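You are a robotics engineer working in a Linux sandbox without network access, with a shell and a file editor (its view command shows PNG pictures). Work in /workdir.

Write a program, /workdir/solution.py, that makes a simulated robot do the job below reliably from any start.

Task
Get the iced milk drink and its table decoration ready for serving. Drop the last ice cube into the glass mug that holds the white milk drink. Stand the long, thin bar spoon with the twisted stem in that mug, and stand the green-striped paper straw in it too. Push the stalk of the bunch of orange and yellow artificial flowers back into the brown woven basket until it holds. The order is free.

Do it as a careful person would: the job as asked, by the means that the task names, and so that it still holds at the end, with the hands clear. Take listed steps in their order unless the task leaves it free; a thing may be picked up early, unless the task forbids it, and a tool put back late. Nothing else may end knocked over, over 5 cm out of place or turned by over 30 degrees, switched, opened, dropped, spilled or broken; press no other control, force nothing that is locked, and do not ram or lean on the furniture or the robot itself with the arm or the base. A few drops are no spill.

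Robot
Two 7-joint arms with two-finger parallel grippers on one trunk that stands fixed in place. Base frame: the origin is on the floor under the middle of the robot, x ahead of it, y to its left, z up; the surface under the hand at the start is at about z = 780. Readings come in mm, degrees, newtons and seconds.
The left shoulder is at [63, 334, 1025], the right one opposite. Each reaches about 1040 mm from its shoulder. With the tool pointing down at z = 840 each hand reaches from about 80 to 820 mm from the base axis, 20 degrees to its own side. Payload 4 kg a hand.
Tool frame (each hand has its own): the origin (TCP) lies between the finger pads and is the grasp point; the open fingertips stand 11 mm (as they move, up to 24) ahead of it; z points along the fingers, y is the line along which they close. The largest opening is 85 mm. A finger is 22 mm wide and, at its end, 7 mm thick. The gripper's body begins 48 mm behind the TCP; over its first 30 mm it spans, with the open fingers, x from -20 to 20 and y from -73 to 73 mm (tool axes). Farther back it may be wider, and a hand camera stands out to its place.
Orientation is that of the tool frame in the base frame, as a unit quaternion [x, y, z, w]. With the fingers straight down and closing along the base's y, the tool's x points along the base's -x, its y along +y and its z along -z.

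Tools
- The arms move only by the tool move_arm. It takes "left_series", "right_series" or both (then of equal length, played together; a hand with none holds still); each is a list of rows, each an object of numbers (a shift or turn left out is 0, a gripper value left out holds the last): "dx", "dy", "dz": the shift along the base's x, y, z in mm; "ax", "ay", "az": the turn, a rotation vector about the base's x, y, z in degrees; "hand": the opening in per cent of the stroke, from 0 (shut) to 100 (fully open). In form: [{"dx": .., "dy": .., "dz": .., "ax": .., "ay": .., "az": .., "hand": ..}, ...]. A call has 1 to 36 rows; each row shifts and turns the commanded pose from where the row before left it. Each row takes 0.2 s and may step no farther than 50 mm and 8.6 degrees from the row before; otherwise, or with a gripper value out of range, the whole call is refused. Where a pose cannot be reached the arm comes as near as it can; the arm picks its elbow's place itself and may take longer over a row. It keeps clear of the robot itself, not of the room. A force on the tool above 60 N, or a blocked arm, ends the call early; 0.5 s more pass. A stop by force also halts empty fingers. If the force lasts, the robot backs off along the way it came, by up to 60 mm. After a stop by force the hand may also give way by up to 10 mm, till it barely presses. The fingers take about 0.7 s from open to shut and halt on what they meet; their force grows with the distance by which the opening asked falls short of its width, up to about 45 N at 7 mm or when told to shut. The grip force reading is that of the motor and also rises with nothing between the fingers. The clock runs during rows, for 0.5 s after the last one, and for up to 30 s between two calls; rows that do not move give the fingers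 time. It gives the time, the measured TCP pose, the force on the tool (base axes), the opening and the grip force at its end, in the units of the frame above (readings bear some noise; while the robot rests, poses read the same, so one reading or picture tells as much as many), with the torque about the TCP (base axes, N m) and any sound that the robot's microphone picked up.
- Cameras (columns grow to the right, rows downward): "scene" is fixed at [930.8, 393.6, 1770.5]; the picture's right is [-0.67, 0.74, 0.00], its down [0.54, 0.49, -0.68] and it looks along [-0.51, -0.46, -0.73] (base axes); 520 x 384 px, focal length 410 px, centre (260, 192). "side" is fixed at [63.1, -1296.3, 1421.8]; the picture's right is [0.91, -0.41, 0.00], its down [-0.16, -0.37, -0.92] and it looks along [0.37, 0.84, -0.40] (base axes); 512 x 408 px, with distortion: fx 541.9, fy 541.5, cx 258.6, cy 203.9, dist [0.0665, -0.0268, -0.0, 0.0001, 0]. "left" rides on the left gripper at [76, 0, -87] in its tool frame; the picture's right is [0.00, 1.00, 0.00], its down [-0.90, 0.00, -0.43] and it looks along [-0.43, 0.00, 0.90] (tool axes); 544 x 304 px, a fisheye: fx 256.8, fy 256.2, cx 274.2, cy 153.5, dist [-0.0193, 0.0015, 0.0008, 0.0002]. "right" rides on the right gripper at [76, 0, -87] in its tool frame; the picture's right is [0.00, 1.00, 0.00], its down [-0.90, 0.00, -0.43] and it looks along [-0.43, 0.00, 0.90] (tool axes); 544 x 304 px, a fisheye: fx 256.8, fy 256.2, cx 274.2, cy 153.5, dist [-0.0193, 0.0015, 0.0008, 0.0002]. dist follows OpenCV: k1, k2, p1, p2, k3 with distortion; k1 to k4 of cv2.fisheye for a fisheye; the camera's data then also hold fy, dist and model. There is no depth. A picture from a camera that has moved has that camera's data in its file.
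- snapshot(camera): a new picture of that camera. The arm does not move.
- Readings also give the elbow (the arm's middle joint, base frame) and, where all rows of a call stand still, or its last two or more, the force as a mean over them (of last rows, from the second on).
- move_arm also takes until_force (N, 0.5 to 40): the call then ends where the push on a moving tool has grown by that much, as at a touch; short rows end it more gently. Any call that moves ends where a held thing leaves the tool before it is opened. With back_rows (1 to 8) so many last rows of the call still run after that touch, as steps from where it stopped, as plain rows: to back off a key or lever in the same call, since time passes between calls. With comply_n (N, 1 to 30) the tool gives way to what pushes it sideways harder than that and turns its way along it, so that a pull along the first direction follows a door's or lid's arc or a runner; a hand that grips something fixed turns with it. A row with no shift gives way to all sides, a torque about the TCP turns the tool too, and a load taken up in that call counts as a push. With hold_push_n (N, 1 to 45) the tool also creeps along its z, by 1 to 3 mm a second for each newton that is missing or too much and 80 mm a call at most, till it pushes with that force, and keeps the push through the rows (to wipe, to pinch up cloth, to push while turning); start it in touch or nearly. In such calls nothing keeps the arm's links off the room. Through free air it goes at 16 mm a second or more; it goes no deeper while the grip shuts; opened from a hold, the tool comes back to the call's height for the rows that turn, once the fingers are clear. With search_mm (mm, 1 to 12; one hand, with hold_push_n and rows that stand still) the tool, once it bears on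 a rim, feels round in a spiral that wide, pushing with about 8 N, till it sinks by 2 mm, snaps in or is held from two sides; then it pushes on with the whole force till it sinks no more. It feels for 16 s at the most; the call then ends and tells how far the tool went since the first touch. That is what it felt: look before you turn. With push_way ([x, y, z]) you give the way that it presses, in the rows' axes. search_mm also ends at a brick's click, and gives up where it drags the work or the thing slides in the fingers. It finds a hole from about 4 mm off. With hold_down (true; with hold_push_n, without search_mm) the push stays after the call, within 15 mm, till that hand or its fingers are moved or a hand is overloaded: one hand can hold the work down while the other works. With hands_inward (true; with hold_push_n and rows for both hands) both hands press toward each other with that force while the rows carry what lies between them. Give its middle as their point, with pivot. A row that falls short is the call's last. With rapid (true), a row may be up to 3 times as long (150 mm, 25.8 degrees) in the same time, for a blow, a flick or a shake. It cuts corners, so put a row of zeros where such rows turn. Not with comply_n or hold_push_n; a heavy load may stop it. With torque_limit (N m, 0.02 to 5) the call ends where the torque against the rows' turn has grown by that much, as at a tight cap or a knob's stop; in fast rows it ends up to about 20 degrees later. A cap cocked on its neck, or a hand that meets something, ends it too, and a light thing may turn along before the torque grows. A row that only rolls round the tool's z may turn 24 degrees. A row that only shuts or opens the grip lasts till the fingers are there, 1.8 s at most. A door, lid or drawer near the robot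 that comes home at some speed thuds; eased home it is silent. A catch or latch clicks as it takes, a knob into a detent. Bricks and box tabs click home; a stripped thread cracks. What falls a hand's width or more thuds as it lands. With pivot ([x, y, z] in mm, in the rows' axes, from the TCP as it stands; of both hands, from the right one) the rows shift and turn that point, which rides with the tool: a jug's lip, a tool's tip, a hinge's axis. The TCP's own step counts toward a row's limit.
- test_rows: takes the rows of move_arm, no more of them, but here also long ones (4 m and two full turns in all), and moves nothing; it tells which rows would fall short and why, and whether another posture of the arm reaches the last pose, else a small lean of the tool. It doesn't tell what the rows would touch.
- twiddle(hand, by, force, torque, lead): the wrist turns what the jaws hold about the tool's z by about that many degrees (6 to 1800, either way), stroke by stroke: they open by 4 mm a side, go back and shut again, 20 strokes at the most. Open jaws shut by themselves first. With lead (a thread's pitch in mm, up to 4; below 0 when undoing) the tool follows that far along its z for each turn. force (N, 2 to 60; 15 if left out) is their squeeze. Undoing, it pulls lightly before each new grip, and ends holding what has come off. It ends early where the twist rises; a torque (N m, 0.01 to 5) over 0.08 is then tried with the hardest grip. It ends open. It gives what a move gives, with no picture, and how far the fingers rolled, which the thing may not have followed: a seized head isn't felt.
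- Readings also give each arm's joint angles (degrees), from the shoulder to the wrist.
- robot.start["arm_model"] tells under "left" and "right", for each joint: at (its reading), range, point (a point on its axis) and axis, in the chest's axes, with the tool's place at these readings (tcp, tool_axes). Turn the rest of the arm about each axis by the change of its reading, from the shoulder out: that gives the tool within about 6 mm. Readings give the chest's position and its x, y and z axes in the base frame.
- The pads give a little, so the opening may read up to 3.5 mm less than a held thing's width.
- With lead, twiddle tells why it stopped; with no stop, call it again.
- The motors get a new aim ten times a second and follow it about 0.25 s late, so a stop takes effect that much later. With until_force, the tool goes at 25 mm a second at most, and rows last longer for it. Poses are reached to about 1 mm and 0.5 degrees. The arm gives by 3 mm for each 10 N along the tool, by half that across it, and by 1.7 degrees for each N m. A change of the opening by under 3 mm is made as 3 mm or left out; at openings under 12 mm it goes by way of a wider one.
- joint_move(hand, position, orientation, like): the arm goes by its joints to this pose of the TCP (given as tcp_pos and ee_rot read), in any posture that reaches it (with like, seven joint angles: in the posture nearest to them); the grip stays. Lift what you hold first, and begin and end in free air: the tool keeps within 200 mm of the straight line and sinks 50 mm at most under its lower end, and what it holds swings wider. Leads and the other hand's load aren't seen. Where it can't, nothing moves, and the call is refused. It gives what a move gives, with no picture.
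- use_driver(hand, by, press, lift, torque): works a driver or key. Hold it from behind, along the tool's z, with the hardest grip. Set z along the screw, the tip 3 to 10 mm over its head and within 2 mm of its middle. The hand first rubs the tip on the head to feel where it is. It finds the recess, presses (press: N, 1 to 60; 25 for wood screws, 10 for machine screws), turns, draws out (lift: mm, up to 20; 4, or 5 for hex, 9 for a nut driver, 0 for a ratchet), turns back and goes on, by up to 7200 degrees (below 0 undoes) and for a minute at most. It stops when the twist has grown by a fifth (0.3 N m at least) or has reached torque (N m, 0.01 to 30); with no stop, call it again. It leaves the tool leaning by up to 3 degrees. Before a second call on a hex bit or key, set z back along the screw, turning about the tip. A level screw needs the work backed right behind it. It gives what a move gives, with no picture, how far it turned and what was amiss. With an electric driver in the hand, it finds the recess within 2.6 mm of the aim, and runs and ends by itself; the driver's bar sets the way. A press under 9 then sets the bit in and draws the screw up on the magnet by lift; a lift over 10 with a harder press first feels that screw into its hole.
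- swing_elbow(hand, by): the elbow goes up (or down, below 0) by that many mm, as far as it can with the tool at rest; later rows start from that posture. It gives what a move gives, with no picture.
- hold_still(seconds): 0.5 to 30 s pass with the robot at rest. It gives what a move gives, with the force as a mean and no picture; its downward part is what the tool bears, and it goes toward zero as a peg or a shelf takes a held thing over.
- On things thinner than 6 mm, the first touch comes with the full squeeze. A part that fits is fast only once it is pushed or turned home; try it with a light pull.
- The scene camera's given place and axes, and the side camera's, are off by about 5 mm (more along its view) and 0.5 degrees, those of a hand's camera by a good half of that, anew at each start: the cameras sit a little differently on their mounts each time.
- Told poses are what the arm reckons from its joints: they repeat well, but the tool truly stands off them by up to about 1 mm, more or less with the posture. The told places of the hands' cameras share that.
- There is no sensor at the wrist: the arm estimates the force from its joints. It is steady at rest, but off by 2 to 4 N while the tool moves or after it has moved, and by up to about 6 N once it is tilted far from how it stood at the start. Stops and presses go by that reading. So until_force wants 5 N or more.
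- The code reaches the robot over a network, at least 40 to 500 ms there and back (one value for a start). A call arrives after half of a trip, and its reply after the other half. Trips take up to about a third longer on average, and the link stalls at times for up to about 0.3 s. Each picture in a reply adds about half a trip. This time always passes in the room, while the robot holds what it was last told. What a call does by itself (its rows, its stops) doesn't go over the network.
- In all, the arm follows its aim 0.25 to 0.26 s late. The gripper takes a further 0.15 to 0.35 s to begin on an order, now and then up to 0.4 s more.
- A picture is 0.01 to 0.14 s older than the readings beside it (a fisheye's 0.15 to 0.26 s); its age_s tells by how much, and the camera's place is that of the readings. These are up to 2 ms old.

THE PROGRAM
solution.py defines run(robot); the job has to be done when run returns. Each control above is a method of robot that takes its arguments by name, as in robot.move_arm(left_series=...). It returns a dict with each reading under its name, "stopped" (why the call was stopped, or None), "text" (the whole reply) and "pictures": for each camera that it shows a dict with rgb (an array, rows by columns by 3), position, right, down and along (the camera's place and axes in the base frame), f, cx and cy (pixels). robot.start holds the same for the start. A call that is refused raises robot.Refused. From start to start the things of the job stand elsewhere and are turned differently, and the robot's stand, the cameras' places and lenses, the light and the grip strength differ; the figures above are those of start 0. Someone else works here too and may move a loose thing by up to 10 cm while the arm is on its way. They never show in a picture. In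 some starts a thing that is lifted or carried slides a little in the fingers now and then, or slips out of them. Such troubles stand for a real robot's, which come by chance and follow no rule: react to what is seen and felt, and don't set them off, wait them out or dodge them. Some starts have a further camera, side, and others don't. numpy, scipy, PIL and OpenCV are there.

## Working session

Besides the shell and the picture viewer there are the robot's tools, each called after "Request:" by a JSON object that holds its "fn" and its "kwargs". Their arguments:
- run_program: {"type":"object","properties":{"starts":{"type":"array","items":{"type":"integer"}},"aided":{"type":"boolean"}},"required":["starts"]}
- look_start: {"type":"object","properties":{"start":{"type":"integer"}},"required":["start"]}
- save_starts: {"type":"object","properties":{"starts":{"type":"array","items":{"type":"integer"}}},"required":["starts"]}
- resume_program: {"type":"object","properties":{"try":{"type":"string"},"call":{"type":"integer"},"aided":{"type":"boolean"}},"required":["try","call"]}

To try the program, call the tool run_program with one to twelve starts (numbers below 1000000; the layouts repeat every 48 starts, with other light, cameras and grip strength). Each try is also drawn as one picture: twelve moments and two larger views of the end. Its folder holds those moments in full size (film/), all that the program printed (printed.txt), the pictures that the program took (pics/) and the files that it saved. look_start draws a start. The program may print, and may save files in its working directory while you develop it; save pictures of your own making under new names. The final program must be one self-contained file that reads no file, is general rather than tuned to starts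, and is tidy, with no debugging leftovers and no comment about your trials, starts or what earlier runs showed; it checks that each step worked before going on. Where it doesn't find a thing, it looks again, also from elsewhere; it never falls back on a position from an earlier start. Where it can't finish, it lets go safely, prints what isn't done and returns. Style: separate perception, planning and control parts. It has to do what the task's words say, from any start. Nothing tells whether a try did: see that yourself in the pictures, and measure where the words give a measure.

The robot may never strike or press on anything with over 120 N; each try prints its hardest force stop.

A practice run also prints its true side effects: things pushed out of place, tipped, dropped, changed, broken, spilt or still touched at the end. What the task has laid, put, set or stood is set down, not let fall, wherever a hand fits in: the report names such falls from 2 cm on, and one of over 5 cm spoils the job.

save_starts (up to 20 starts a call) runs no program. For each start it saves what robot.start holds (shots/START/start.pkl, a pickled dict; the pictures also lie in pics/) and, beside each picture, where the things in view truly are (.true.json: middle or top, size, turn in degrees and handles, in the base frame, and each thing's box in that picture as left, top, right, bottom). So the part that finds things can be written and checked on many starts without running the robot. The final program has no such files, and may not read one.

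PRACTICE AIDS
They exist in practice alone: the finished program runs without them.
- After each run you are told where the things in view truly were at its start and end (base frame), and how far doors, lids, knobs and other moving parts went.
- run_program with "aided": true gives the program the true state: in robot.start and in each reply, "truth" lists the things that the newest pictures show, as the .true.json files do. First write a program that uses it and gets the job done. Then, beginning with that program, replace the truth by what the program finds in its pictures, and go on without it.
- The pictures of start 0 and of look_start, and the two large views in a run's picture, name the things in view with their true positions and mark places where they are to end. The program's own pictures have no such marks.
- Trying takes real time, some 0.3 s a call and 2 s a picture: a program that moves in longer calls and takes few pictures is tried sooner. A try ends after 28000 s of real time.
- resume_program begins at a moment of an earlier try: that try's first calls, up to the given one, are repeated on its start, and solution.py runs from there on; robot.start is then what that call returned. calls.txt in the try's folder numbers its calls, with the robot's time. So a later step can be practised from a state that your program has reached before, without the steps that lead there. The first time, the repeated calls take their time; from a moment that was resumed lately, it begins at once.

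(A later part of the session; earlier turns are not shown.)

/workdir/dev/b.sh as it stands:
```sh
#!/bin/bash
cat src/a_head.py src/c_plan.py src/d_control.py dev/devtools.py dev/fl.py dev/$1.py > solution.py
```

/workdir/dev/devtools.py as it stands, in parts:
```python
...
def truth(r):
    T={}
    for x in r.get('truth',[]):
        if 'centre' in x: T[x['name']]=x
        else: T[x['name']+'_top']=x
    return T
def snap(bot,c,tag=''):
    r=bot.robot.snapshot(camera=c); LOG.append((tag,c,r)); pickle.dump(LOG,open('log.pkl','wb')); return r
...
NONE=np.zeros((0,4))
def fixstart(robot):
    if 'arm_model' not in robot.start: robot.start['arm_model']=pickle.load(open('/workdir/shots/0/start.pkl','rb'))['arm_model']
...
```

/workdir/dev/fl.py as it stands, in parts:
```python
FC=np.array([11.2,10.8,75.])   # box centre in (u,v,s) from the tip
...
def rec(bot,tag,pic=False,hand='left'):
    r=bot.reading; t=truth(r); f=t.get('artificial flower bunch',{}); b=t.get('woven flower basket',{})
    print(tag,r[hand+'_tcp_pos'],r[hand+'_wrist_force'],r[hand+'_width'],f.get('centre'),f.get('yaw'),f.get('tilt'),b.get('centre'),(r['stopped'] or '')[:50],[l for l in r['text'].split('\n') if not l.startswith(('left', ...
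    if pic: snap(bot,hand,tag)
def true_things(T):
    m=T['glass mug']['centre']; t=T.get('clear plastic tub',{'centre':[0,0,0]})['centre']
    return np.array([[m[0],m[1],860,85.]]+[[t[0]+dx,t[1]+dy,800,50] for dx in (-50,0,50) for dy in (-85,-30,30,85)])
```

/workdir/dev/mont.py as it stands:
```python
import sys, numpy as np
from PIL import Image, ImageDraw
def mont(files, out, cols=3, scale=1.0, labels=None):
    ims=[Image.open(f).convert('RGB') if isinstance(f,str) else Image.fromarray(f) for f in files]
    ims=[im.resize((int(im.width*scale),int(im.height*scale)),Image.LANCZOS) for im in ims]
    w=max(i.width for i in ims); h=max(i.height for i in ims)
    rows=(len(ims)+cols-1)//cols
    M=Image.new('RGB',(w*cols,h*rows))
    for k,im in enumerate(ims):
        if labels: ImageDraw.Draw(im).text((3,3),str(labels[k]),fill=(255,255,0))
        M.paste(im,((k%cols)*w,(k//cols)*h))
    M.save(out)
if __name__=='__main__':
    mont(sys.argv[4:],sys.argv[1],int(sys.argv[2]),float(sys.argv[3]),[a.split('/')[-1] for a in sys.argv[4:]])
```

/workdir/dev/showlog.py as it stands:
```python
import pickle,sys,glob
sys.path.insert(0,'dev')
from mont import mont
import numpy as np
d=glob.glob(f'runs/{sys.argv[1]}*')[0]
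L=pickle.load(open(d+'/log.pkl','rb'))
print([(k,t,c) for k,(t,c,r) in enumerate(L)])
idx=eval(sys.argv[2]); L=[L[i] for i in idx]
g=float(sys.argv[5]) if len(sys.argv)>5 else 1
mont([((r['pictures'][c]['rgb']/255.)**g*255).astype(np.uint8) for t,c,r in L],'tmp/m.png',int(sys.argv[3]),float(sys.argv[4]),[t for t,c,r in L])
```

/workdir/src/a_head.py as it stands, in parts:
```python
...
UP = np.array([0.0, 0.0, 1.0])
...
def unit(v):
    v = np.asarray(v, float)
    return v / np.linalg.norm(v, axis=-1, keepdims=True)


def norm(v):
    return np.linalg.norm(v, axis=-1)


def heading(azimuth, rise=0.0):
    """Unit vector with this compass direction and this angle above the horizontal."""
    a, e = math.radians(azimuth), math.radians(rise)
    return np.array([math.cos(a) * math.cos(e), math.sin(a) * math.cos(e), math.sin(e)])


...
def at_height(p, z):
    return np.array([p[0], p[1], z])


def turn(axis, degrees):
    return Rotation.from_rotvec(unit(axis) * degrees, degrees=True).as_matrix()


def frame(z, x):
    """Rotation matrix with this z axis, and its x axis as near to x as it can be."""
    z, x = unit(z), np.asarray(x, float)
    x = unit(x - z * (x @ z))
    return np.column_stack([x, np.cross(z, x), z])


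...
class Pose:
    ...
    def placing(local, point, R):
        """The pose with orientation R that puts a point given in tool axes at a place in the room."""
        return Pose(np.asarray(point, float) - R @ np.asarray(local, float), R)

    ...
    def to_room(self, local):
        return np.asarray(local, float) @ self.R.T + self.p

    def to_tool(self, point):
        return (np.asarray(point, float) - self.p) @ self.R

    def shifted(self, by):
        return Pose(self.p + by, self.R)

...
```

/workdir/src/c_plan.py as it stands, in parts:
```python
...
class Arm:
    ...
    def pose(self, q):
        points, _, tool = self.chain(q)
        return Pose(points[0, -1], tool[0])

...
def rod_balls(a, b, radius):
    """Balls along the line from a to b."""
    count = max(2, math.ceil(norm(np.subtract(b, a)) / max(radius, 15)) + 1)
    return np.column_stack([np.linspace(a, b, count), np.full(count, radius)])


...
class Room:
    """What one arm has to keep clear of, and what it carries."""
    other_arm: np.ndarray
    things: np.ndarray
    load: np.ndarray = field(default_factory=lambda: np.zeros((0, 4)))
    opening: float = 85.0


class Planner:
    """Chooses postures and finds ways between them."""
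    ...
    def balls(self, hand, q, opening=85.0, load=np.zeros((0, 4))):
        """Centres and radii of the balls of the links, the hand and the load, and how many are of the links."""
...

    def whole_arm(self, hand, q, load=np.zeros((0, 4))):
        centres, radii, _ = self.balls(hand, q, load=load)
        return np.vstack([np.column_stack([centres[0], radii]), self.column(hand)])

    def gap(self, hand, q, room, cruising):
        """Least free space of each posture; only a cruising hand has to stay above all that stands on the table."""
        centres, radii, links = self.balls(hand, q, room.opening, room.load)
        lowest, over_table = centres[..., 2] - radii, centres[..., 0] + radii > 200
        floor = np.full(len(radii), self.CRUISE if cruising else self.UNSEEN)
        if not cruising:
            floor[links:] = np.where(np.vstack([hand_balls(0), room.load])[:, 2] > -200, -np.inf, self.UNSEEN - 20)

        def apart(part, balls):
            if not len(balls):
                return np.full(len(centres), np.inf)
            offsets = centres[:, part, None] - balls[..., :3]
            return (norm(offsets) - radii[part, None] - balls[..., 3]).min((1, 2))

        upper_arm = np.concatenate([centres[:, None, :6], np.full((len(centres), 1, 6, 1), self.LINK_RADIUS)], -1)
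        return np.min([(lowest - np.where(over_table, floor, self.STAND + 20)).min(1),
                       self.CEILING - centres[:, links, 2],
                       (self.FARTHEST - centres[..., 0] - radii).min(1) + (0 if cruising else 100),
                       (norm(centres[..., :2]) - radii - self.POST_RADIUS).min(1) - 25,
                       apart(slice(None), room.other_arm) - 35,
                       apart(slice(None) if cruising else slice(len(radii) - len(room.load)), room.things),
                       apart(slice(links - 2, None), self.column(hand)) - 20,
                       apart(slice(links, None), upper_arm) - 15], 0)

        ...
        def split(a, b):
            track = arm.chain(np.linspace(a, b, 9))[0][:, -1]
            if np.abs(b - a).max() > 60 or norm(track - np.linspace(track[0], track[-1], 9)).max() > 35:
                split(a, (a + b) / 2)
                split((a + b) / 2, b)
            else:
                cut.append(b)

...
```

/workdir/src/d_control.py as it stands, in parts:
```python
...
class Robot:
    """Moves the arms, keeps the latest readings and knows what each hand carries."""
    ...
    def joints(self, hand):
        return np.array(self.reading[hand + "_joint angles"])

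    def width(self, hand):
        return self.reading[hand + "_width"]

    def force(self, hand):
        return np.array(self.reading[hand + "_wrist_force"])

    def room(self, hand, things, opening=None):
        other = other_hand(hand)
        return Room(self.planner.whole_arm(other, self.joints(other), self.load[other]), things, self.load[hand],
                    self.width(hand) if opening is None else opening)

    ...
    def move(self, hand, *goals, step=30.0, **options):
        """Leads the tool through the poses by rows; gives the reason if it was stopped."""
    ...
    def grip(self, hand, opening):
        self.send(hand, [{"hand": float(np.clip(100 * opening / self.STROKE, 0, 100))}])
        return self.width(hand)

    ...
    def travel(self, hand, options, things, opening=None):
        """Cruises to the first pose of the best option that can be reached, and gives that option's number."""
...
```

Request:
{"fn": "run_program", "kwargs": {"starts": [0], "aided": true}}

```text
start 0: the program crashed; ended at 102 s after 59 calls; force stops 1, the hardest at 63 N; side effects: none; picture: runs/026_start0/film.png
truly, at the start (base frame, mm): ice cube middle [772.0, -374.0, 796.0], turned 143.0 degrees; glass mug middle [364.0, -48.0, 846.0], turned 153.0 degrees; bar spoon middle [327.0, -378.0, 784.0], turned 113.0 degrees; glass mug top [385.0, -59.0, 791.0], turned 153.0 degrees; paper straw middle [485.0, -302.0, 783.0], turned -46.0 degrees; woven flower basket middle [783.0, -237.0, 826.0], turned 39.0 degrees; artificial flower bunch middle [428.0, 204.0, 836.0], turned -138.0 degrees; clear plastic tub middle [650.0, 0.0, 812.0], turned -88.0 degrees; coconut jelly middle [649.0, 0.0, 790.0]
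truly, at the end (base frame, mm): ice cube middle [772.0, -374.0, 796.0], turned 143.0 degrees; glass mug middle [364.0, -48.0, 846.0], turned 153.0 degrees; bar spoon middle [327.0, -378.0, 784.0], turned 113.0 degrees; glass mug top [385.0, -59.0, 791.0], turned 153.0 degrees; paper straw middle [485.0, -302.0, 783.0], turned -46.0 degrees; woven flower basket middle [783.0, -237.0, 826.0], turned 39.0 degrees; artificial flower bunch middle [445.0, 195.0, 825.0], turned -140.0 degrees; clear plastic tub middle [650.0, 0.0, 812.0], turned -88.0 degrees; coconut jelly middle [649.0, 0.0, 790.0]
up 4.0 (18, -12, 136) lean 0 roll 0 zt 5: at[[-5, 8, -3] y0 t0 w62.1] shut[[0, 12, -12] y0 t0 w29.7] up[[-3, 11, -16] y-1 t0 w19.5] upright[[37, -31, -4] y4 t36 w20.1] poke2.5[[39, -33, -3] y4 t38 w20.1] press1.5[[40, -35, 1] y4 t41 w20.1]
up -55.0 (18, -12, 136) lean 0 roll 0 zt -5: at[[0, 0, 0] y0 t0 w80.4] shut[[1, -1, -1] y0 t0 w74.4] up[[-9, -6, -31] y21 t0 w54.0] upright[[-5, 15, -50] y7 t55 w0.0] poke-0.9[[-5, 15, -10] y7 t55 w0.0] press-1.4[[-5, 15, -5] y7 t55 w0.0]
up -55.0 (20, 0, 130) lean 0 roll 0 zt 0: at[[-3, -1, -5] y-3 t0 w81.9] shut[[6, 4, -6] y-11 t0 w53.7] up[[6, 3, -7] y-11 t0 w53.1] upright[[8, -3, -5] y-6 t8 w53.1] poke-0.2[[8, -3, -5] y-6 t8 w53.1] press13.6[[7, -3, -5] y-6 t8 w53.1]
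up -55.0 (18, -12, 136) lean 30 roll 0 zt 5: at[[1, 1, -2] y6 t0 w60.0] shut[[11, 7, -5] y-11 t0 w31.2] up[[11, 6, -5] y-10 t0 w31.2] upright[[10, -1, -8] y-4 t14 w31.2] poke0.9[[11, 0, -8] y-4 t14 w31.2] press11.3[[11, -1, -8] y-4 t14 w31.2]
Traceback (most recent call last):
  File "solution.py", line 494, in run
    bot.travel('left',[(0,[G.shifted(-z*130),G])],NONE)
    ~~~~~~~~~~^^^^^^^^^^^^^^^^^^^^^^^^^^^^^^^^^^^^^^^^^
  File "solution.py", line 424, in travel
    raise Trouble(f"the {hand} arm finds no way to where it is needed")
<run_path>.Trouble: the left arm finds no way to where it is needed
```

```bash
cd /workdir && cat >> dev/devtools.py <<'EOF'
def variant():
    n=int(open('/workdir/tmp/variant').read()); open('/workdir/tmp/variant','w').write(str(n+1)); return n
EOF
cat > dev/e14.py <<'EOF'
def run(robot):
    global trace
    fixstart(robot); bot=Robot(robot); T=truth(robot.start)
    tr=trace; trace=lambda *a:None
    b0=T['woven flower basket']; V=variant(); o=[f'V{V}']
    def r(tag):
        t=truth(bot.reading); b=t['woven flower basket']; f=t['artificial flower bunch']
        o.append(f"{tag}: b{np.subtract(b['centre'],b0['centre']).astype(int).tolist()} {b['yaw']-b0['yaw']:.0f} d{917-f['centre'][2]:.0f} y{f['yaw']:.0f} t{f['tilt']} F{bot.force('left')[2]:.0f};")
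    P=bot.aim['left']; z=P.R[:,2]; h=unit(at_height(z,0)); side=np.cross(UP,h)
    rim=at_height(b0['centre'],875)-h*37
    def flat(deg,back,down=0):
        R=turn(side,-deg); return Pose(rim+R@(P.p-rim)-R@z*back-UP*down,R@P.R)
    if V==0:
        bot.grip('left',22); r('22')
        for deg,back in ((5,10),(10,20),(15,30),(15,50),(15,70),(15,100),(15,130)): bot.move('left',flat(deg,back),step=10); r(back)
    if V==1:
        bot.grip('left',22); r('22'); bot.move('left',flat(0,130),step=50); r('out')
    if V==2:
        bot.grip('left',42); r('42')
        bot.move('left',flat(12,0),step=10); r('flat'); bot.grip('left',85); r('85')
        for deg,back,down in ((12,10,0),(12,22,0),(10,28,10),(10,32,20),(10,70,20),(10,130,10)): bot.move('left',flat(deg,back,down),step=10); r(back)
    if V==3:
        bot.grip('left',42); r('42')
        for back in (10,20,40,60,90,130): bot.move('left',flat(0,back),step=10); r(back)
    print(*o)
EOF
dev/b.sh e14; echo 0 > tmp/variant
```

```text
(no output)
```

Request:
{"fn": "resume_program", "kwargs": {"try": "020_start1", "call": 34, "aided": true}}

```text
start 1: the program ran to its end; ended at 78 s after 8 calls; force stops 0; side effects: flower basket tipped; flower basket was pushed out of place; flower bunch is still touched; picture: runs/027_start1/film.png
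truly, at the start (base frame, mm): ice cube middle [822.0, -324.0, 796.0], turned 143.0 degrees; glass mug middle [404.0, 84.0, 846.0], turned -79.0 degrees; bar spoon middle [357.0, -211.0, 784.0], turned 102.0 degrees; glass mug top [399.0, 107.0, 791.0], turned -79.0 degrees; paper straw middle [450.0, -405.0, 783.0], turned -70.0 degrees; woven flower basket middle [570.0, -158.0, 826.0], turned 78.0 degrees; artificial flower bunch middle [478.0, 254.0, 836.0], turned -138.0 degrees; clear plastic tub middle [700.0, 50.0, 812.0], turned -88.0 degrees; coconut jelly middle [699.0, 50.0, 790.0]
truly, at the end (base frame, mm): ice cube middle [822.0, -324.0, 796.0], turned 143.0 degrees; glass mug middle [404.0, 84.0, 846.0], turned -79.0 degrees; bar spoon middle [357.0, -211.0, 784.0], turned 102.0 degrees; glass mug top [399.0, 107.0, 791.0], turned -79.0 degrees; paper straw middle [450.0, -405.0, 783.0], turned -70.0 degrees; woven flower basket middle [498.0, -130.0, 836.0], turned 72.0 degrees; artificial flower bunch middle [452.0, -131.0, 901.0], turned -44.0 degrees; clear plastic tub middle [700.0, 50.0, 812.0], turned -88.0 degrees; coconut jelly middle [699.0, 50.0, 790.0]; spoon middle [670.0, -370.0, 789.0], turned -4.0 degrees
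V0 22: b[0, 0, 0] -1 d17 y-44 t8 F0; 10: b[-1, 1, 0] -1 d12 y-45 t4 F0; 20: b[-1, 1, 0] -1 d8 y-45 t13 F-1; 30: b[-1, 1, 0] -1 d5 y-47 t28 F-1; 50: b[-1, 1, 0] -1 d5 y-48 t31 F0; 70: b[-7, 4, 4] 0 d5 y-48 t32 F1; 100: b[-24, 9, 12] -1 d9 y-50 t29 F-0; 130: b[-70, 28, 10] -6 d14 y-46 t12 F-1;
```

Request:
{"fn": "resume_program", "kwargs": {"try": "020_start1", "call": 34, "aided": true}}

```text
start 1: the program ran to its end; ended at 72 s after 2 calls; force stops 0; side effects: flower basket was pushed out of place; flower bunch is still touched; picture: runs/028_start1/film.png
truly, at the start (base frame, mm): ice cube middle [822.0, -324.0, 796.0], turned 143.0 degrees; glass mug middle [404.0, 84.0, 846.0], turned -79.0 degrees; bar spoon middle [357.0, -211.0, 784.0], turned 102.0 degrees; glass mug top [399.0, 107.0, 791.0], turned -79.0 degrees; paper straw middle [450.0, -405.0, 783.0], turned -70.0 degrees; woven flower basket middle [570.0, -158.0, 826.0], turned 78.0 degrees; artificial flower bunch middle [478.0, 254.0, 836.0], turned -138.0 degrees; clear plastic tub middle [700.0, 50.0, 812.0], turned -88.0 degrees; coconut jelly middle [699.0, 50.0, 790.0]
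truly, at the end (base frame, mm): ice cube middle [822.0, -324.0, 796.0], turned 143.0 degrees; glass mug middle [404.0, 84.0, 846.0], turned -79.0 degrees; bar spoon middle [357.0, -211.0, 784.0], turned 102.0 degrees; glass mug top [399.0, 107.0, 791.0], turned -79.0 degrees; paper straw middle [450.0, -405.0, 783.0], turned -70.0 degrees; woven flower basket middle [499.0, -135.0, 826.0], turned 78.0 degrees; artificial flower bunch middle [511.0, -151.0, 886.0], turned 3.0 degrees; clear plastic tub middle [700.0, 50.0, 812.0], turned -88.0 degrees; coconut jelly middle [699.0, 50.0, 790.0]; spoon middle [670.0, -370.0, 789.0], turned -4.0 degrees
V1 22: b[0, 0, 0] -1 d17 y-44 t8 F0; out: b[-70, 23, 0] -1 d17 y-3 t8 F-1;
```

Request:
{"fn": "resume_program", "kwargs": {"try": "020_start1", "call": 34, "aided": true}}

```text
start 1: the program ran to its end; ended at 81 s after 9 calls; force stops 0; side effects: flower bunch is still touched; picture: runs/029_start1/film.png
truly, at the start (base frame, mm): ice cube middle [822.0, -324.0, 796.0], turned 143.0 degrees; glass mug middle [404.0, 84.0, 846.0], turned -79.0 degrees; bar spoon middle [357.0, -211.0, 784.0], turned 102.0 degrees; glass mug top [399.0, 107.0, 791.0], turned -79.0 degrees; paper straw middle [450.0, -405.0, 783.0], turned -70.0 degrees; woven flower basket middle [570.0, -158.0, 826.0], turned 78.0 degrees; artificial flower bunch middle [478.0, 254.0, 836.0], turned -138.0 degrees; clear plastic tub middle [700.0, 50.0, 812.0], turned -88.0 degrees; coconut jelly middle [699.0, 50.0, 790.0]
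truly, at the end (base frame, mm): ice cube middle [822.0, -324.0, 796.0], turned 143.0 degrees; glass mug middle [404.0, 84.0, 846.0], turned -79.0 degrees; bar spoon middle [357.0, -211.0, 784.0], turned 102.0 degrees; glass mug top [399.0, 107.0, 791.0], turned -79.0 degrees; paper straw middle [450.0, -405.0, 783.0], turned -70.0 degrees; woven flower basket middle [452.0, -135.0, 827.0], turned 73.0 degrees; artificial flower bunch middle [447.0, -144.0, 893.0], turned -79.0 degrees; clear plastic tub middle [700.0, 50.0, 812.0], turned -88.0 degrees; coconut jelly middle [699.0, 50.0, 790.0]; spoon middle [670.0, -370.0, 789.0], turned -4.0 degrees
V2 42: b[-1, 0, 0] 0 d22 y-50 t6 F-0; flat: b[-4, -2, 1] -1 d17 y-54 t8 F-0; 85: b[-8, -4, 0] 0 d24 y-59 t5 F-2; 10: b[-13, -7, 1] 3 d24 y-69 t6 F-0; 22: b[-20, -8, 1] 1 d23 y-74 t6 F-0; 28: b[-22, -9, 0] 1 d26 y-75 t5 F6; 32: b[-24, -9, 1] 1 d26 y-75 t3 F14; 70: b[-57, 7, 2] 0 d25 y-75 t1 F12; 130: b[-118, 23, 1] -5 d24 y-79 t6 F-1;
```

Request:
{"fn": "resume_program", "kwargs": {"try": "020_start1", "call": 34, "aided": true}}

```text
start 1: the program ran to its end; ended at 77 s after 7 calls; force stops 0; side effects: flower basket was pushed out of place; flower bunch is still touched; picture: runs/030_start1/film.png
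truly, at the start (base frame, mm): ice cube middle [822.0, -324.0, 796.0], turned 143.0 degrees; glass mug middle [404.0, 84.0, 846.0], turned -79.0 degrees; bar spoon middle [357.0, -211.0, 784.0], turned 102.0 degrees; glass mug top [399.0, 107.0, 791.0], turned -79.0 degrees; paper straw middle [450.0, -405.0, 783.0], turned -70.0 degrees; woven flower basket middle [570.0, -158.0, 826.0], turned 78.0 degrees; artificial flower bunch middle [478.0, 254.0, 836.0], turned -138.0 degrees; clear plastic tub middle [700.0, 50.0, 812.0], turned -88.0 degrees; coconut jelly middle [699.0, 50.0, 790.0]
truly, at the end (base frame, mm): ice cube middle [822.0, -324.0, 796.0], turned 143.0 degrees; glass mug middle [404.0, 84.0, 846.0], turned -79.0 degrees; bar spoon middle [357.0, -211.0, 784.0], turned 102.0 degrees; glass mug top [399.0, 107.0, 791.0], turned -79.0 degrees; paper straw middle [450.0, -405.0, 783.0], turned -70.0 degrees; woven flower basket middle [497.0, -138.0, 828.0], turned 53.0 degrees; artificial flower bunch middle [496.0, -152.0, 890.0], turned -68.0 degrees; clear plastic tub middle [700.0, 50.0, 812.0], turned -88.0 degrees; coconut jelly middle [699.0, 50.0, 790.0]; spoon middle [670.0, -370.0, 789.0], turned -4.0 degrees
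V3 42: b[-1, 0, 0] 0 d22 y-50 t6 F-0; 10: b[-4, 0, 0] 0 d21 y-56 t6 F-2; 20: b[-9, 2, 1] -5 d19 y-61 t6 F-1; 40: b[-22, 6, 1] -19 d17 y-60 t8 F0; 60: b[-26, 5, 1] -17 d30 y-64 t5 F-1; 90: b[-40, 9, 1] -20 d29 y-65 t5 F1; 130: b[-73, 20, 2] -25 d27 y-68 t8 F-1;
```

```bash
cd /workdir && tail -1 runs/024*/calls.txt; cat >> dev/fl.py <<'EOF'
def flower_upright(T):
    f=T['artificial flower bunch']; R=turn(UP,f['yaw']-102.5)
    return Pose(np.array(f['centre'])-R@FC,R)
BALL=np.array([17.3,-9.3,139.5])
EOF
cat > dev/e15.py <<'EOF'
def run(robot):
    global trace
    fixstart(robot); bot=Robot(robot); T=truth(robot.start)
    tr=trace; trace=lambda *a:None
    bot.travel('left',[(0,[Pose(np.array([400,450,1150.]),frame(-UP,[-1,0,0]))])],NONE)
    for beta in (0,30,60,90,120,150):
        o=f'closing along {beta}: '
        for s in (146,142,138,134,130,126):
            T.update(truth(snap(bot,'right'))); F=flower_upright(T); y=F.R@heading(beta)
            opts=[(0,[Pose.placing([0,0,22],F.to_room([*BALL[:2],s+dz]),frame(-UP,np.cross(y,-UP)*sg)) for dz in (40,0)]) for sg in (1,-1)]
            bot.grip('right',66)
            if s==146: k=bot.travel('right',opts,NONE)
            bot.move('right',opts[k][1][1],step=10)
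            c0=np.array(T['artificial flower bunch']['centre']); t=truth(bot.reading)['artificial flower bunch']
            if norm(t['centre']-c0)>1.5: o+=f' {s}: hit'; bot.move('right',opts[k][1][0]); break
            bot.grip('right',0); t=truth(bot.reading)['artificial flower bunch']
            d=(t['centre']-c0)
            o+=f" {s}: w{bot.width('right')} d{d@y:.0f},{d@np.cross(UP,y):.0f},{d[2]:.0f} t{t['tilt']} y{t['yaw']-T['artificial flower bunch']['yaw']:.0f};"
            bot.grip('right',66); bot.move('right',opts[k][1][0])
        print(o)
EOF
sed -i "s/^def snap(bot,c,tag=''):/def snap(bot,c,tag='',keep=True):/" dev/devtools.py; dev/b.sh e15
```

```text
334 397.7 s move_arm
```

Request:
{"fn": "resume_program", "kwargs": {"try": "023_start1", "call": 84, "aided": true}}

```text
start 1: the program ran to its end; ended at 409 s after 226 calls; force stops 0; side effects: flower basket was pushed out of place; picture: runs/031_start1/film.png
truly, at the start (base frame, mm): ice cube middle [822.0, -324.0, 796.0], turned 143.0 degrees; glass mug middle [404.0, 84.0, 846.0], turned -79.0 degrees; bar spoon middle [357.0, -211.0, 784.0], turned 102.0 degrees; glass mug top [399.0, 107.0, 791.0], turned -79.0 degrees; paper straw middle [450.0, -405.0, 783.0], turned -70.0 degrees; woven flower basket middle [570.0, -158.0, 826.0], turned 78.0 degrees; artificial flower bunch middle [478.0, 254.0, 836.0], turned -138.0 degrees; clear plastic tub middle [700.0, 50.0, 812.0], turned -88.0 degrees; coconut jelly middle [699.0, 50.0, 790.0]
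truly, at the end (base frame, mm): ice cube middle [822.0, -324.0, 796.0], turned 143.0 degrees; glass mug middle [404.0, 84.0, 846.0], turned -79.0 degrees; bar spoon middle [357.0, -211.0, 784.0], turned 102.0 degrees; glass mug top [399.0, 107.0, 791.0], turned -79.0 degrees; paper straw middle [450.0, -405.0, 783.0], turned -70.0 degrees; woven flower basket middle [504.0, -89.0, 826.0], turned 33.0 degrees; artificial flower bunch middle [491.0, -98.0, 877.0], turned -86.0 degrees; clear plastic tub middle [700.0, 50.0, 812.0], turned -88.0 degrees; coconut jelly middle [699.0, 50.0, 790.0]; spoon middle [670.0, -370.0, 789.0], turned -4.0 degrees
closing along 0:  146: w0.0 d-1,-0,0 t0 y0; 142: w19.7 d-1,1,1 t1 y0; 138: w19.7 d0,0,1 t1 y-1; 134: w38.1 d4,0,1 t2 y1; 130: w38.1 d5,-1,1 t2 y1; 126: w37.7 d4,-1,1 t2 y1;
closing along 30:  146: w0.0 d-1,-1,0 t0 y0; 142: w0.0 d-1,1,0 t0 y0; 138: w19.0 d-1,-0,1 t1 y0; 134: w20.1 d-0,-2,1 t1 y-3; 130: w19.7 d5,1,3 t3 y-13; 126: w30.9 d2,1,1 t1 y-6;
closing along 60:  146: w0.0 d-1,-1,0 t0 y-1; 142: w0.0 d0,0,0 t0 y0; 138: w18.7 d-1,-0,1 t1 y0; 134: w20.1 d-2,-1,1 t1 y-1; 130: w19.7 d-1,-2,1 t1 y-4; 126: w19.7 d-4,-2,0 t0 y-3;
closing along 90:  146: w0.0 d0,0,0 t0 y0; 142: w19.7 d0,0,0 t0 y0; 138: w20.1 d-2,-0,1 t1 y3; 134: w20.1 d-2,2,0 t0 y8; 130: w34.3 d-9,1,1 t1 y1; 126: w35.4 d-9,3,0 t1 y0;
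closing along 120:  146: w0.0 d0,0,0 t0 y0; 142: w19.7 d1,-0,0 t0 y0; 138: w20.1 d-1,-0,1 t1 y0; 134: w38.1 d-6,-0,2 t2 y-1; 130: w38.1 d-6,-1,1 t2 y-1; 126: w38.1 d-7,-0,2 t2 y-1;
closing along 150:  146: w0.0 d1,-0,0 t0 y0; 142: w19.7 d1,1,1 t1 y0; 138: w20.1 d0,0,1 t1 y2; 134: w31.6 d-4,-0,1 t1 y2; 130: w35.7 d-4,-0,1 t2 y0; 126: w35.4 d-4,-0,1 t2 y0;
```

```bash
cd /workdir && cat > dev/e16.py <<'EOF'
def run(robot):
    global trace
    fixstart(robot); bot=Robot(robot); T=truth(robot.start)
    tr=trace; trace=lambda *a:None
    V=variant()
    F=flower_upright(T); ball=F.to_room(BALL); print(V,ball)
    bot.grip('right',60)
    az,pitch=((60,85),(30,45),(70,35))[V]
    z=heading(az,-pitch); G=Pose.placing([0,0,18],ball,frame(z,heading(az,90-pitch)))
    bot.load['left']=NONE
    bot.travel('right',[(0,[G.shifted(-z*110),G,G.shifted(-UP*40)])],NONE)
    snap(bot,'right','hover')
    bot.move('right',G,step=15); rec(bot,'at',True,'right')
    bot.grip('right',0); rec(bot,'pinch',True,'right')
    bot.grip('left',22); rec(bot,'left open')
    P=bot.aim['left']
    for d in (30,70,130): bot.move('left',P.shifted(-P.R[:,2]*d),step=15); rec(bot,f'left back {d}',d==130)
    bot.move('right',G.shifted(-UP*45),step=5,until_force=8); rec(bot,'down',False,'right')
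    bot.move('right',bot.aim['right'].shifted(-UP*30),step=3,until_force=40); rec(bot,'press',False,'right'); snap(bot,'left')
    bot.move('right',bot.pose('right').shifted(UP*1),step=5); rec(bot,'ease',False,'right')
    bot.grip('right',60); bot.move('right',bot.aim['right'].shifted(-z*100)); rec(bot,'off',False,'right')
EOF
dev/b.sh e16; echo 0 > tmp/variant
```

```text
(no output)
```

Request:
{"fn": "resume_program", "kwargs": {"try": "020_start1", "call": 34, "aided": true}}

```text
start 1: the program crashed; ended at 71 s after 1 calls; force stops 0; side effects: flower bunch is still touched; picture: runs/032_start1/film.png
truly, at the start (base frame, mm): ice cube middle [822.0, -324.0, 796.0], turned 143.0 degrees; glass mug middle [404.0, 84.0, 846.0], turned -79.0 degrees; bar spoon middle [357.0, -211.0, 784.0], turned 102.0 degrees; glass mug top [399.0, 107.0, 791.0], turned -79.0 degrees; paper straw middle [450.0, -405.0, 783.0], turned -70.0 degrees; woven flower basket middle [570.0, -158.0, 826.0], turned 78.0 degrees; artificial flower bunch middle [478.0, 254.0, 836.0], turned -138.0 degrees; clear plastic tub middle [700.0, 50.0, 812.0], turned -88.0 degrees; coconut jelly middle [699.0, 50.0, 790.0]
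truly, at the end (base frame, mm): ice cube middle [822.0, -324.0, 796.0], turned 143.0 degrees; glass mug middle [404.0, 84.0, 846.0], turned -79.0 degrees; bar spoon middle [357.0, -211.0, 784.0], turned 102.0 degrees; glass mug top [399.0, 107.0, 791.0], turned -79.0 degrees; paper straw middle [450.0, -405.0, 783.0], turned -70.0 degrees; woven flower basket middle [570.0, -158.0, 826.0], turned 78.0 degrees; artificial flower bunch middle [565.0, -173.0, 914.0], turned -51.0 degrees; clear plastic tub middle [700.0, 50.0, 812.0], turned -88.0 degrees; coconut jelly middle [699.0, 50.0, 790.0]; spoon middle [670.0, -370.0, 789.0], turned -4.0 degrees; serving spoon middle [700.0, -435.0, 791.0], turned 3.0 degrees; glass ice bowl middle [850.0, -345.0, 798.0], turned -90.0 degrees; teaspoon middle [640.0, -540.0, 787.0], turned 5.0 degrees
0 [ 549.57232435 -157.73362599  977.5       ]
Traceback (most recent call last):
  File "solution.py", line 497, in run
    bot.travel('right',[(0,[G.shifted(-z*110),G,G.shifted(-UP*40)])],NONE)
    ~~~~~~~~~~^^^^^^^^^^^^^^^^^^^^^^^^^^^^^^^^^^^^^^^^^^^^^^^^^^^^^^^^^^^^
  File "solution.py", line 424, in travel
    raise Trouble(f"the {hand} arm finds no way to where it is needed")
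<run_path>.Trouble: the right arm finds no way to where it is needed
```

Request:
{"fn": "resume_program", "kwargs": {"try": "020_start1", "call": 34, "aided": true}}

```text
start 1: the program crashed; ended at 71 s after 1 calls; force stops 0; side effects: flower bunch is still touched; picture: runs/033_start1/film.png
truly, at the start (base frame, mm): ice cube middle [822.0, -324.0, 796.0], turned 143.0 degrees; glass mug middle [404.0, 84.0, 846.0], turned -79.0 degrees; bar spoon middle [357.0, -211.0, 784.0], turned 102.0 degrees; glass mug top [399.0, 107.0, 791.0], turned -79.0 degrees; paper straw middle [450.0, -405.0, 783.0], turned -70.0 degrees; woven flower basket middle [570.0, -158.0, 826.0], turned 78.0 degrees; artificial flower bunch middle [478.0, 254.0, 836.0], turned -138.0 degrees; clear plastic tub middle [700.0, 50.0, 812.0], turned -88.0 degrees; coconut jelly middle [699.0, 50.0, 790.0]
truly, at the end (base frame, mm): ice cube middle [822.0, -324.0, 796.0], turned 143.0 degrees; glass mug middle [404.0, 84.0, 846.0], turned -79.0 degrees; bar spoon middle [357.0, -211.0, 784.0], turned 102.0 degrees; glass mug top [399.0, 107.0, 791.0], turned -79.0 degrees; paper straw middle [450.0, -405.0, 783.0], turned -70.0 degrees; woven flower basket middle [570.0, -158.0, 826.0], turned 78.0 degrees; artificial flower bunch middle [565.0, -173.0, 914.0], turned -51.0 degrees; clear plastic tub middle [700.0, 50.0, 812.0], turned -88.0 degrees; coconut jelly middle [699.0, 50.0, 790.0]; spoon middle [670.0, -370.0, 789.0], turned -4.0 degrees; serving spoon middle [700.0, -435.0, 791.0], turned 3.0 degrees; glass ice bowl middle [850.0, -345.0, 798.0], turned -90.0 degrees; teaspoon middle [640.0, -540.0, 787.0], turned 5.0 degrees
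1 [ 549.57232435 -157.73362599  977.5       ]
Traceback (most recent call last):
  File "solution.py", line 497, in run
    bot.travel('right',[(0,[G.shifted(-z*110),G,G.shifted(-UP*40)])],NONE)
    ~~~~~~~~~~^^^^^^^^^^^^^^^^^^^^^^^^^^^^^^^^^^^^^^^^^^^^^^^^^^^^^^^^^^^^
  File "solution.py", line 424, in travel
    raise Trouble(f"the {hand} arm finds no way to where it is needed")
<run_path>.Trouble: the right arm finds no way to where it is needed
```

```bash
cd /workdir && python - <<'EOF'
s=open('src/c_plan.py').read()
s=s.replace("""    opening: float = 85.0

""","""    opening: float = 85.0
    berth: float = 35.0

""")
s=s.replace("apart(slice(None), room.other_arm) - 35,","apart(slice(None), room.other_arm) - (35 if cruising else room.berth),")
s=s.replace("""    def whole_arm(self, hand, q, load=np.zeros((0, 4))):
        centres, radii, _ = self.balls(hand, q, load=load)""","""    def whole_arm(self, hand, q, opening=85.0, load=np.zeros((0, 4))):
        centres, radii, _ = self.balls(hand, q, opening, load)""")
open('src/c_plan.py','w').write(s)
s=open('src/d_control.py').read()
s=s.replace("self.joints(other), self.load[other]), things","self.joints(other), self.width(other), self.load[other]), things")
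open('src/d_control.py','w').write(s)
s=open('dev/e16.py').read()
s=s.replace("""    az,pitch=((60,85),(30,45),(70,35))[V]
    z=heading(az,-pitch); G=Pose.placing([0,0,18],ball,frame(z,heading(az,90-pitch)))
    bot.load['left']=NONE
    bot.travel('right',[(0,[G.shifted(-z*110),G,G.shifted(-UP*40)])],NONE)
""","""    pitch=(85,45,35)[V]; opts=[]
    for az in range(-30,181,15):
        z=heading(az,-pitch); G=Pose.placing([0,0,18],ball,frame(z,heading(az,90-pitch)))
        opts.append((abs(az-40)/3,[G.shifted(-z*110),G]))
    bot.load['left']=NONE
    oroom=bot.room
    def room(*a):
        r=oroom(*a); r.berth=10; return r
    bot.room=room
    k=bot.travel('right',opts,NONE); G=opts[k][1][1]; z=G.R[:,2]; print('az',-30+15*k)
""")
open('dev/e16.py','w').write(s)
EOF
dev/b.sh e16; echo 0 > tmp/variant
```

```text
(no output)
```

Request:
{"fn": "resume_program", "kwargs": {"try": "020_start1", "call": 34, "aided": true}}

```text
start 1: the program ran to its end; ended at 96 s after 20 calls; force stops 0; side effects: none; picture: runs/034_start1/film.png
truly, at the start (base frame, mm): ice cube middle [822.0, -324.0, 796.0], turned 143.0 degrees; glass mug middle [404.0, 84.0, 846.0], turned -79.0 degrees; bar spoon middle [357.0, -211.0, 784.0], turned 102.0 degrees; glass mug top [399.0, 107.0, 791.0], turned -79.0 degrees; paper straw middle [450.0, -405.0, 783.0], turned -70.0 degrees; woven flower basket middle [570.0, -158.0, 826.0], turned 78.0 degrees; artificial flower bunch middle [478.0, 254.0, 836.0], turned -138.0 degrees; clear plastic tub middle [700.0, 50.0, 812.0], turned -88.0 degrees; coconut jelly middle [699.0, 50.0, 790.0]
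truly, at the end (base frame, mm): ice cube middle [822.0, -324.0, 796.0], turned 143.0 degrees; glass mug middle [404.0, 84.0, 846.0], turned -79.0 degrees; bar spoon middle [357.0, -211.0, 784.0], turned 102.0 degrees; glass mug top [399.0, 107.0, 791.0], turned -79.0 degrees; paper straw middle [450.0, -405.0, 783.0], turned -70.0 degrees; woven flower basket middle [576.0, -142.0, 826.0], turned 76.0 degrees; artificial flower bunch middle [570.0, -157.0, 877.0], turned -53.0 degrees; clear plastic tub middle [700.0, 50.0, 812.0], turned -88.0 degrees; coconut jelly middle [699.0, 50.0, 790.0]; spoon middle [670.0, -370.0, 789.0], turned -4.0 degrees; serving spoon middle [700.0, -435.0, 791.0], turned 3.0 degrees
0 [ 549.57232435 -157.73362599  977.5       ]
az -30
at [547.9, -157.2, 994.7] [0.1, 0.0, -0.8] 59.8 [565.0, -173.0, 914.0] -51.0 0 [570.0, -158.0, 826.0]  []
pinch [547.8, -157.5, 995.8] [-0.9, -0.5, 1.4] 19.7 [565.0, -173.0, 913.0] -51.0 1 [569.0, -158.0, 826.0]  []
left open [550.7, -151.6, 881.7] [-1.8, 2.4, -1.4] 21.8 [565.0, -172.0, 912.0] -51.0 1 [569.0, -158.0, 826.0]  []
left back 30 [523.0, -141.5, 890.4] [0.4, -0.2, -1.1] 21.8 [565.0, -172.0, 913.0] -51.0 1 [569.0, -158.0, 826.0]  []
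left back 70 [486.5, -129.1, 899.9] [-0.7, 0.5, -0.1] 21.8 [565.0, -172.0, 912.0] -51.0 1 [569.0, -158.0, 826.0]  []
left back 130 [432.0, -109.5, 915.9] [-1.7, 2.5, 0.6] 21.8 [565.0, -172.0, 912.0] -51.0 1 [569.0, -158.0, 826.0]  []
down [547.5, -156.8, 961.2] [0.1, -0.3, 1.7] 19.7 [565.0, -172.0, 879.0] -51.0 0 [570.0, -158.0, 827.0] stopped in row 9 (right hand): the force on the to []
press [548.8, -157.7, 958.2] [-0.4, -0.1, 2.7] 19.7 [566.0, -173.0, 877.0] -51.0 1 [569.0, -159.0, 827.0] stopped in row 10 (right hand): the force on the t ['heard: snap']
ease [548.4, -157.3, 958.5] [1.3, 0.1, 2.2] 19.7 [565.0, -173.0, 877.0] -51.0 1 [569.0, -159.0, 827.0]  []
off [540.2, -152.6, 1057.8] [0.5, -0.5, 0.0] 59.8 [570.0, -157.0, 877.0] -53.0 0 [576.0, -142.0, 826.0]  []
```

Request:
{"fn": "resume_program", "kwargs": {"try": "020_start1", "call": 34, "aided": true}}

```text
start 1: the program ran to its end; ended at 101 s after 21 calls; force stops 0; side effects: none; picture: runs/035_start1/film.png
truly, at the start (base frame, mm): ice cube middle [822.0, -324.0, 796.0], turned 143.0 degrees; glass mug middle [404.0, 84.0, 846.0], turned -79.0 degrees; bar spoon middle [357.0, -211.0, 784.0], turned 102.0 degrees; glass mug top [399.0, 107.0, 791.0], turned -79.0 degrees; paper straw middle [450.0, -405.0, 783.0], turned -70.0 degrees; woven flower basket middle [570.0, -158.0, 826.0], turned 78.0 degrees; artificial flower bunch middle [478.0, 254.0, 836.0], turned -138.0 degrees; clear plastic tub middle [700.0, 50.0, 812.0], turned -88.0 degrees; coconut jelly middle [699.0, 50.0, 790.0]
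truly, at the end (base frame, mm): ice cube middle [822.0, -324.0, 796.0], turned 143.0 degrees; glass mug middle [404.0, 84.0, 846.0], turned -79.0 degrees; bar spoon middle [357.0, -211.0, 784.0], turned 102.0 degrees; glass mug top [399.0, 107.0, 791.0], turned -79.0 degrees; paper straw middle [450.0, -405.0, 783.0], turned -70.0 degrees; woven flower basket middle [568.0, -163.0, 826.0], turned 77.0 degrees; artificial flower bunch middle [563.0, -178.0, 877.0], turned -49.0 degrees; spoon middle [670.0, -370.0, 789.0], turned -4.0 degrees; clear plastic tub middle [700.0, 50.0, 812.0], turned -88.0 degrees; coconut jelly middle [699.0, 50.0, 790.0]; serving spoon middle [700.0, -435.0, 791.0], turned 3.0 degrees; glass ice bowl middle [850.0, -345.0, 798.0], turned -90.0 degrees; teaspoon middle [640.0, -540.0, 787.0], turned 5.0 degrees
1 [ 549.57232435 -157.73362599  977.5       ]
az 105
at [552.7, -170.3, 990.4] [-0.4, 0.1, -0.1] 60.5 [565.0, -173.0, 914.0] -51.0 0 [570.0, -158.0, 826.0]  []
pinch [553.9, -169.8, 991.1] [1.3, 2.6, 0.9] 34.7 [562.0, -173.0, 913.0] -49.0 2 [570.0, -158.0, 826.0]  []
left open [550.0, -151.3, 882.2] [-1.5, 2.5, 0.3] 22.4 [561.0, -174.0, 912.0] -49.0 2 [569.0, -159.0, 826.0]  []
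left back 30 [523.4, -142.2, 890.1] [0.2, 1.4, 0.7] 22.4 [561.0, -174.0, 912.0] -49.0 2 [569.0, -159.0, 826.0]  []
left back 70 [486.7, -129.0, 899.9] [0.6, 2.0, -0.3] 22.4 [561.0, -174.0, 912.0] -49.0 2 [569.0, -159.0, 826.0]  []
left back 130 [431.6, -109.1, 916.0] [0.0, 0.9, 1.4] 22.4 [561.0, -174.0, 912.0] -49.0 2 [569.0, -159.0, 826.0]  []
down [553.3, -170.1, 957.4] [-0.6, 0.7, 0.8] 34.7 [560.0, -174.0, 879.0] -49.0 1 [567.0, -160.0, 827.0] stopped in row 9 (right hand): the force on the to []
press [555.3, -171.0, 954.0] [-0.5, -0.4, 3.3] 34.7 [562.0, -175.0, 878.0] -49.0 2 [567.0, -162.0, 827.0] stopped in row 10 (right hand): the force on the t ['heard: snap']
ease [555.3, -171.0, 954.4] [-0.4, 0.5, 2.3] 34.7 [562.0, -175.0, 878.0] -49.0 2 [567.0, -162.0, 828.0]  []
off [573.7, -239.5, 1023.4] [-1.4, 0.4, 0.5] 59.5 [563.0, -178.0, 877.0] -49.0 0 [568.0, -163.0, 826.0]  []
```

```bash
cd /workdir && cat > dev/e17.py <<'EOF'
def run(robot):
    global trace
    fixstart(robot); bot=Robot(robot); T=truth(robot.start)
    tr=trace; trace=lambda *a:None
    def r(tag,name,pic=True):
        x=snap(bot,'right',tag) if pic else bot.reading; t=truth(x).get(name,{}); R=bot.reading
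        print(tag,R['right_tcp_pos'],R['right_wrist_force'],R['right_width'],t.get('centre'),t.get('yaw'),t.get('tilt'),(R['stopped'] or '')[:60],[l for l in R['text'].split('\n') if not l.startswith(('left','right','chest','clock','stopped'))])
    bot.travel('left',[(0,[Pose(np.array([350,480,1150.]),frame(-UP,[-1,0,0]))])],NONE)
    mug=at_height(T['glass mug_top']['top'],912); things=true_things(T)
    c=T['ice cube']; opts=[]
    for k in range(4):
        h=heading(c['yaw']+90*k)
        for tilt in (0,15,25,35):
            for sg in (1,-1):
                z=heading(c['yaw']+90*k,tilt-90); G=Pose.placing([0,0,14],np.array(c['centre'])+UP*3,frame(z,sg*h))
                opts.append((tilt/2,[G.shifted(-z*190),G,G.shifted(UP*170)]))
    bot.grip('right',45); k=bot.travel('right',opts,things); _,G,L=opts[k][1]; r('ice hover','ice cube')
    bot.move('right',G.shifted(-G.R[:,2]*50)); r('ice near','ice cube')
    bot.move('right',G,step=10); bot.grip('right',0); r('ice shut','ice cube')
    bot.move('right',L,step=20); r('ice up','ice cube')
    opts=[(t,[Pose.placing([0,0,14],mug+UP*h,frame(heading(45,t-90),heading(az))) for h in (70,-25)]) for az in range(0,360,45) for t in (0,12)]
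    k=bot.travel('right',opts,things); r('over mug','ice cube'); A,B=opts[k][1]
    bot.move('right',B,step=15); bot.grip('right',35); r('dropped','ice cube'); bot.move('right',A.shifted(UP*60)); r('above','ice cube')
    for name,hold,length,azs in (('paper straw',165,197,(0,15,-15)),('bar spoon',180,290,(75,90,60))):
        s=T[name]; opts=[]; c=at_height(s['centre'],783)
        for sg in ((1,-1) if 'straw' in name else (1,)):
            d=heading(s['yaw'])*sg; g=c+d*(length/2-hold)
            for flip in (1,-1):
                G=Pose.placing([0,0,23.7],at_height(g,780.8),frame(-UP,-d*flip)); opts.append((0 if flip>0 else 50,[G.shifted(UP*180),G],G.to_tool(g+d*hold),d@G.R))
        bot.grip('right',26); k=bot.travel('right',[o[:2] for o in opts],things); _,(A,G),end,down=opts[k]; r('hover',name)
        bot.move('right',G.shifted(UP*15)); bot.move('right',G,step=5); r('at',name); bot.grip('right',0); r('shut',name,False)
        bot.move('right',A,step=20); r('up',name)
        bot.load['right']=rod_balls(end,end-down*length,8); opts=[]; R0=frame(-down,[0,0,1])
        for az in azs:
            axis=heading(az,90-25); R=frame(axis,heading(az,-25))@R0.T; foot=at_height(mug-heading(az)*24,793)
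            P=Pose.placing(end,foot,R); opts.append((0,[P.shifted(axis*150+UP*40),P.shifted(axis*150),P,P.shifted(-P.R[:,2]*80)]))
        k=bot.travel('right',opts,things); A,B,P,E=opts[k][1]; r('over mug',name)
        bot.move('right',B,P.shifted(unit(B.p-P.p)*40),step=20); bot.move('right',P,step=8,until_force=5); r('in',name)
        bot.grip('right',22); r('open',name,False); bot.load['right']=NONE; bot.move('right',E,E.shifted(UP*100)); r('away',name)
    snap(bot,'side')
EOF
dev/b.sh e17; python dev/mock.py 1 | cut -c1-60 | tail -2
```

```text
ice shut [np.float64(817.2747486857098), np.float64(-320.439
ice up [np.float64(817.2747486856882), np.float64(-320.43926Traceback (most recent call last):
  File "/workdir/dev/mock.py", line 29, in <module>
    G['run'](Mock(int(sys.argv[1])))
    ~~~~~~~~^^^^^^^^^^^^^^^^^^^^^^^^
  File "/workdir/solution.py", line 509, in run
    k=bot.travel('right',opts,things); r('over mug','ice cube'); A,B=opts[k][1]
  File "/workdir/solution.py", line 425, in travel
    raise Trouble(f"the {hand} arm finds no way to where it is needed")
<run_path>.Trouble: the right arm finds no way to where it is needed
```

Request:
{"fn": "run_program", "kwargs": {"starts": [1], "aided": true}}

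```text
start 1: the program crashed; ended at 36 s after 19 calls; force stops 0; side effects: bowl ice is still touched; picture: runs/036_start1/film.png
truly, at the start (base frame, mm): ice cube middle [822.0, -324.0, 796.0], turned 143.0 degrees; glass mug middle [404.0, 84.0, 846.0], turned -79.0 degrees; bar spoon middle [357.0, -211.0, 784.0], turned 102.0 degrees; glass mug top [399.0, 107.0, 791.0], turned -79.0 degrees; paper straw middle [450.0, -405.0, 783.0], turned -70.0 degrees; woven flower basket middle [570.0, -158.0, 826.0], turned 78.0 degrees; artificial flower bunch middle [478.0, 254.0, 836.0], turned -138.0 degrees; clear plastic tub middle [700.0, 50.0, 812.0], turned -88.0 degrees; coconut jelly middle [699.0, 50.0, 790.0]
truly, at the end (base frame, mm): ice cube middle [822.0, -324.0, 966.0], turned 143.0 degrees; glass mug middle [404.0, 84.0, 846.0], turned -79.0 degrees; bar spoon middle [357.0, -211.0, 784.0], turned 102.0 degrees; glass mug top [399.0, 107.0, 791.0], turned -79.0 degrees; paper straw middle [450.0, -405.0, 783.0], turned -70.0 degrees; woven flower basket middle [570.0, -158.0, 826.0], turned 78.0 degrees; glass ice bowl middle [849.0, -346.0, 798.0], turned -90.0 degrees; spoon middle [670.0, -370.0, 789.0], turned -4.0 degrees; serving spoon middle [700.0, -435.0, 791.0], turned 3.0 degrees; cereal bowl middle [1000.0, -390.0, 814.0], turned -90.0 degrees; lid middle [1060.0, -220.0, 990.0], turned -60.0 degrees; water bottle middle [1060.0, -220.0, 886.0], turned -60.0 degrees; teaspoon middle [640.0, -540.0, 787.0], turned 5.0 degrees; tall glass middle [780.0, -640.0, 855.0], turned -90.0 degrees; kitchen scale middle [990.0, -590.0, 789.0], turned -90.0 degrees; kitchen scale tare button middle [904.0, -645.0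, 799.0], slid to -0.0 (shut 0.0, open 2.0)
truly, parts that move: kitchen scale tare button slides from 0 (shut) to 2 (open) mm: -0 at the start, -0 to -0 on the way, -0 at the end
ice hover [753.2, -272.5, 983.3] [0.5, 1.0, -1.6] 45.2 [822.0, -324.0, 796.0] 143.0 0  []
ice near [800.9, -307.9, 857.3] [0.3, 0.4, -0.1] 45.2 [822.0, -324.0, 796.0] 143.0 0  []
ice shut [817.3, -320.1, 811.4] [-0.9, 0.8, 0.2] 24.8 [822.0, -324.0, 796.0] 143.0 0  []
ice up [817.3, -320.3, 981.9] [0.4, 1.4, -1.1] 24.8 [822.0, -324.0, 966.0] 143.0 0  []
Traceback (most recent call last):
  File "solution.py", line 509, in run
    k=bot.travel('right',opts,things); r('over mug','ice cube'); A,B=opts[k][1]
  File "solution.py", line 425, in travel
    raise Trouble(f"the {hand} arm finds no way to where it is needed")
<run_path>.Trouble: the right arm finds no way to where it is needed
```

```bash
cd /workdir && rm -f tmp/m.png && python dev/showlog.py 036 "[0,1,3,4,6,7,9,10,12,13,15,16,17,18]" 3 1 1
```

```text
[(0, 'ice hover', 'right'), (1, 'ice near', 'right'), (2, 'ice shut', 'right'), (3, 'ice up', 'right')]Traceback (most recent call last):
  File "/workdir/dev/showlog.py", line 8, in <module>
    idx=eval(sys.argv[2]); L=[L[i] for i in idx]
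                              ~^^^
IndexError: list index out of range
```

View /workdir/tmp/m.png

```text
The path /workdir/tmp/m.png does not exist. Please provide a valid path.
```

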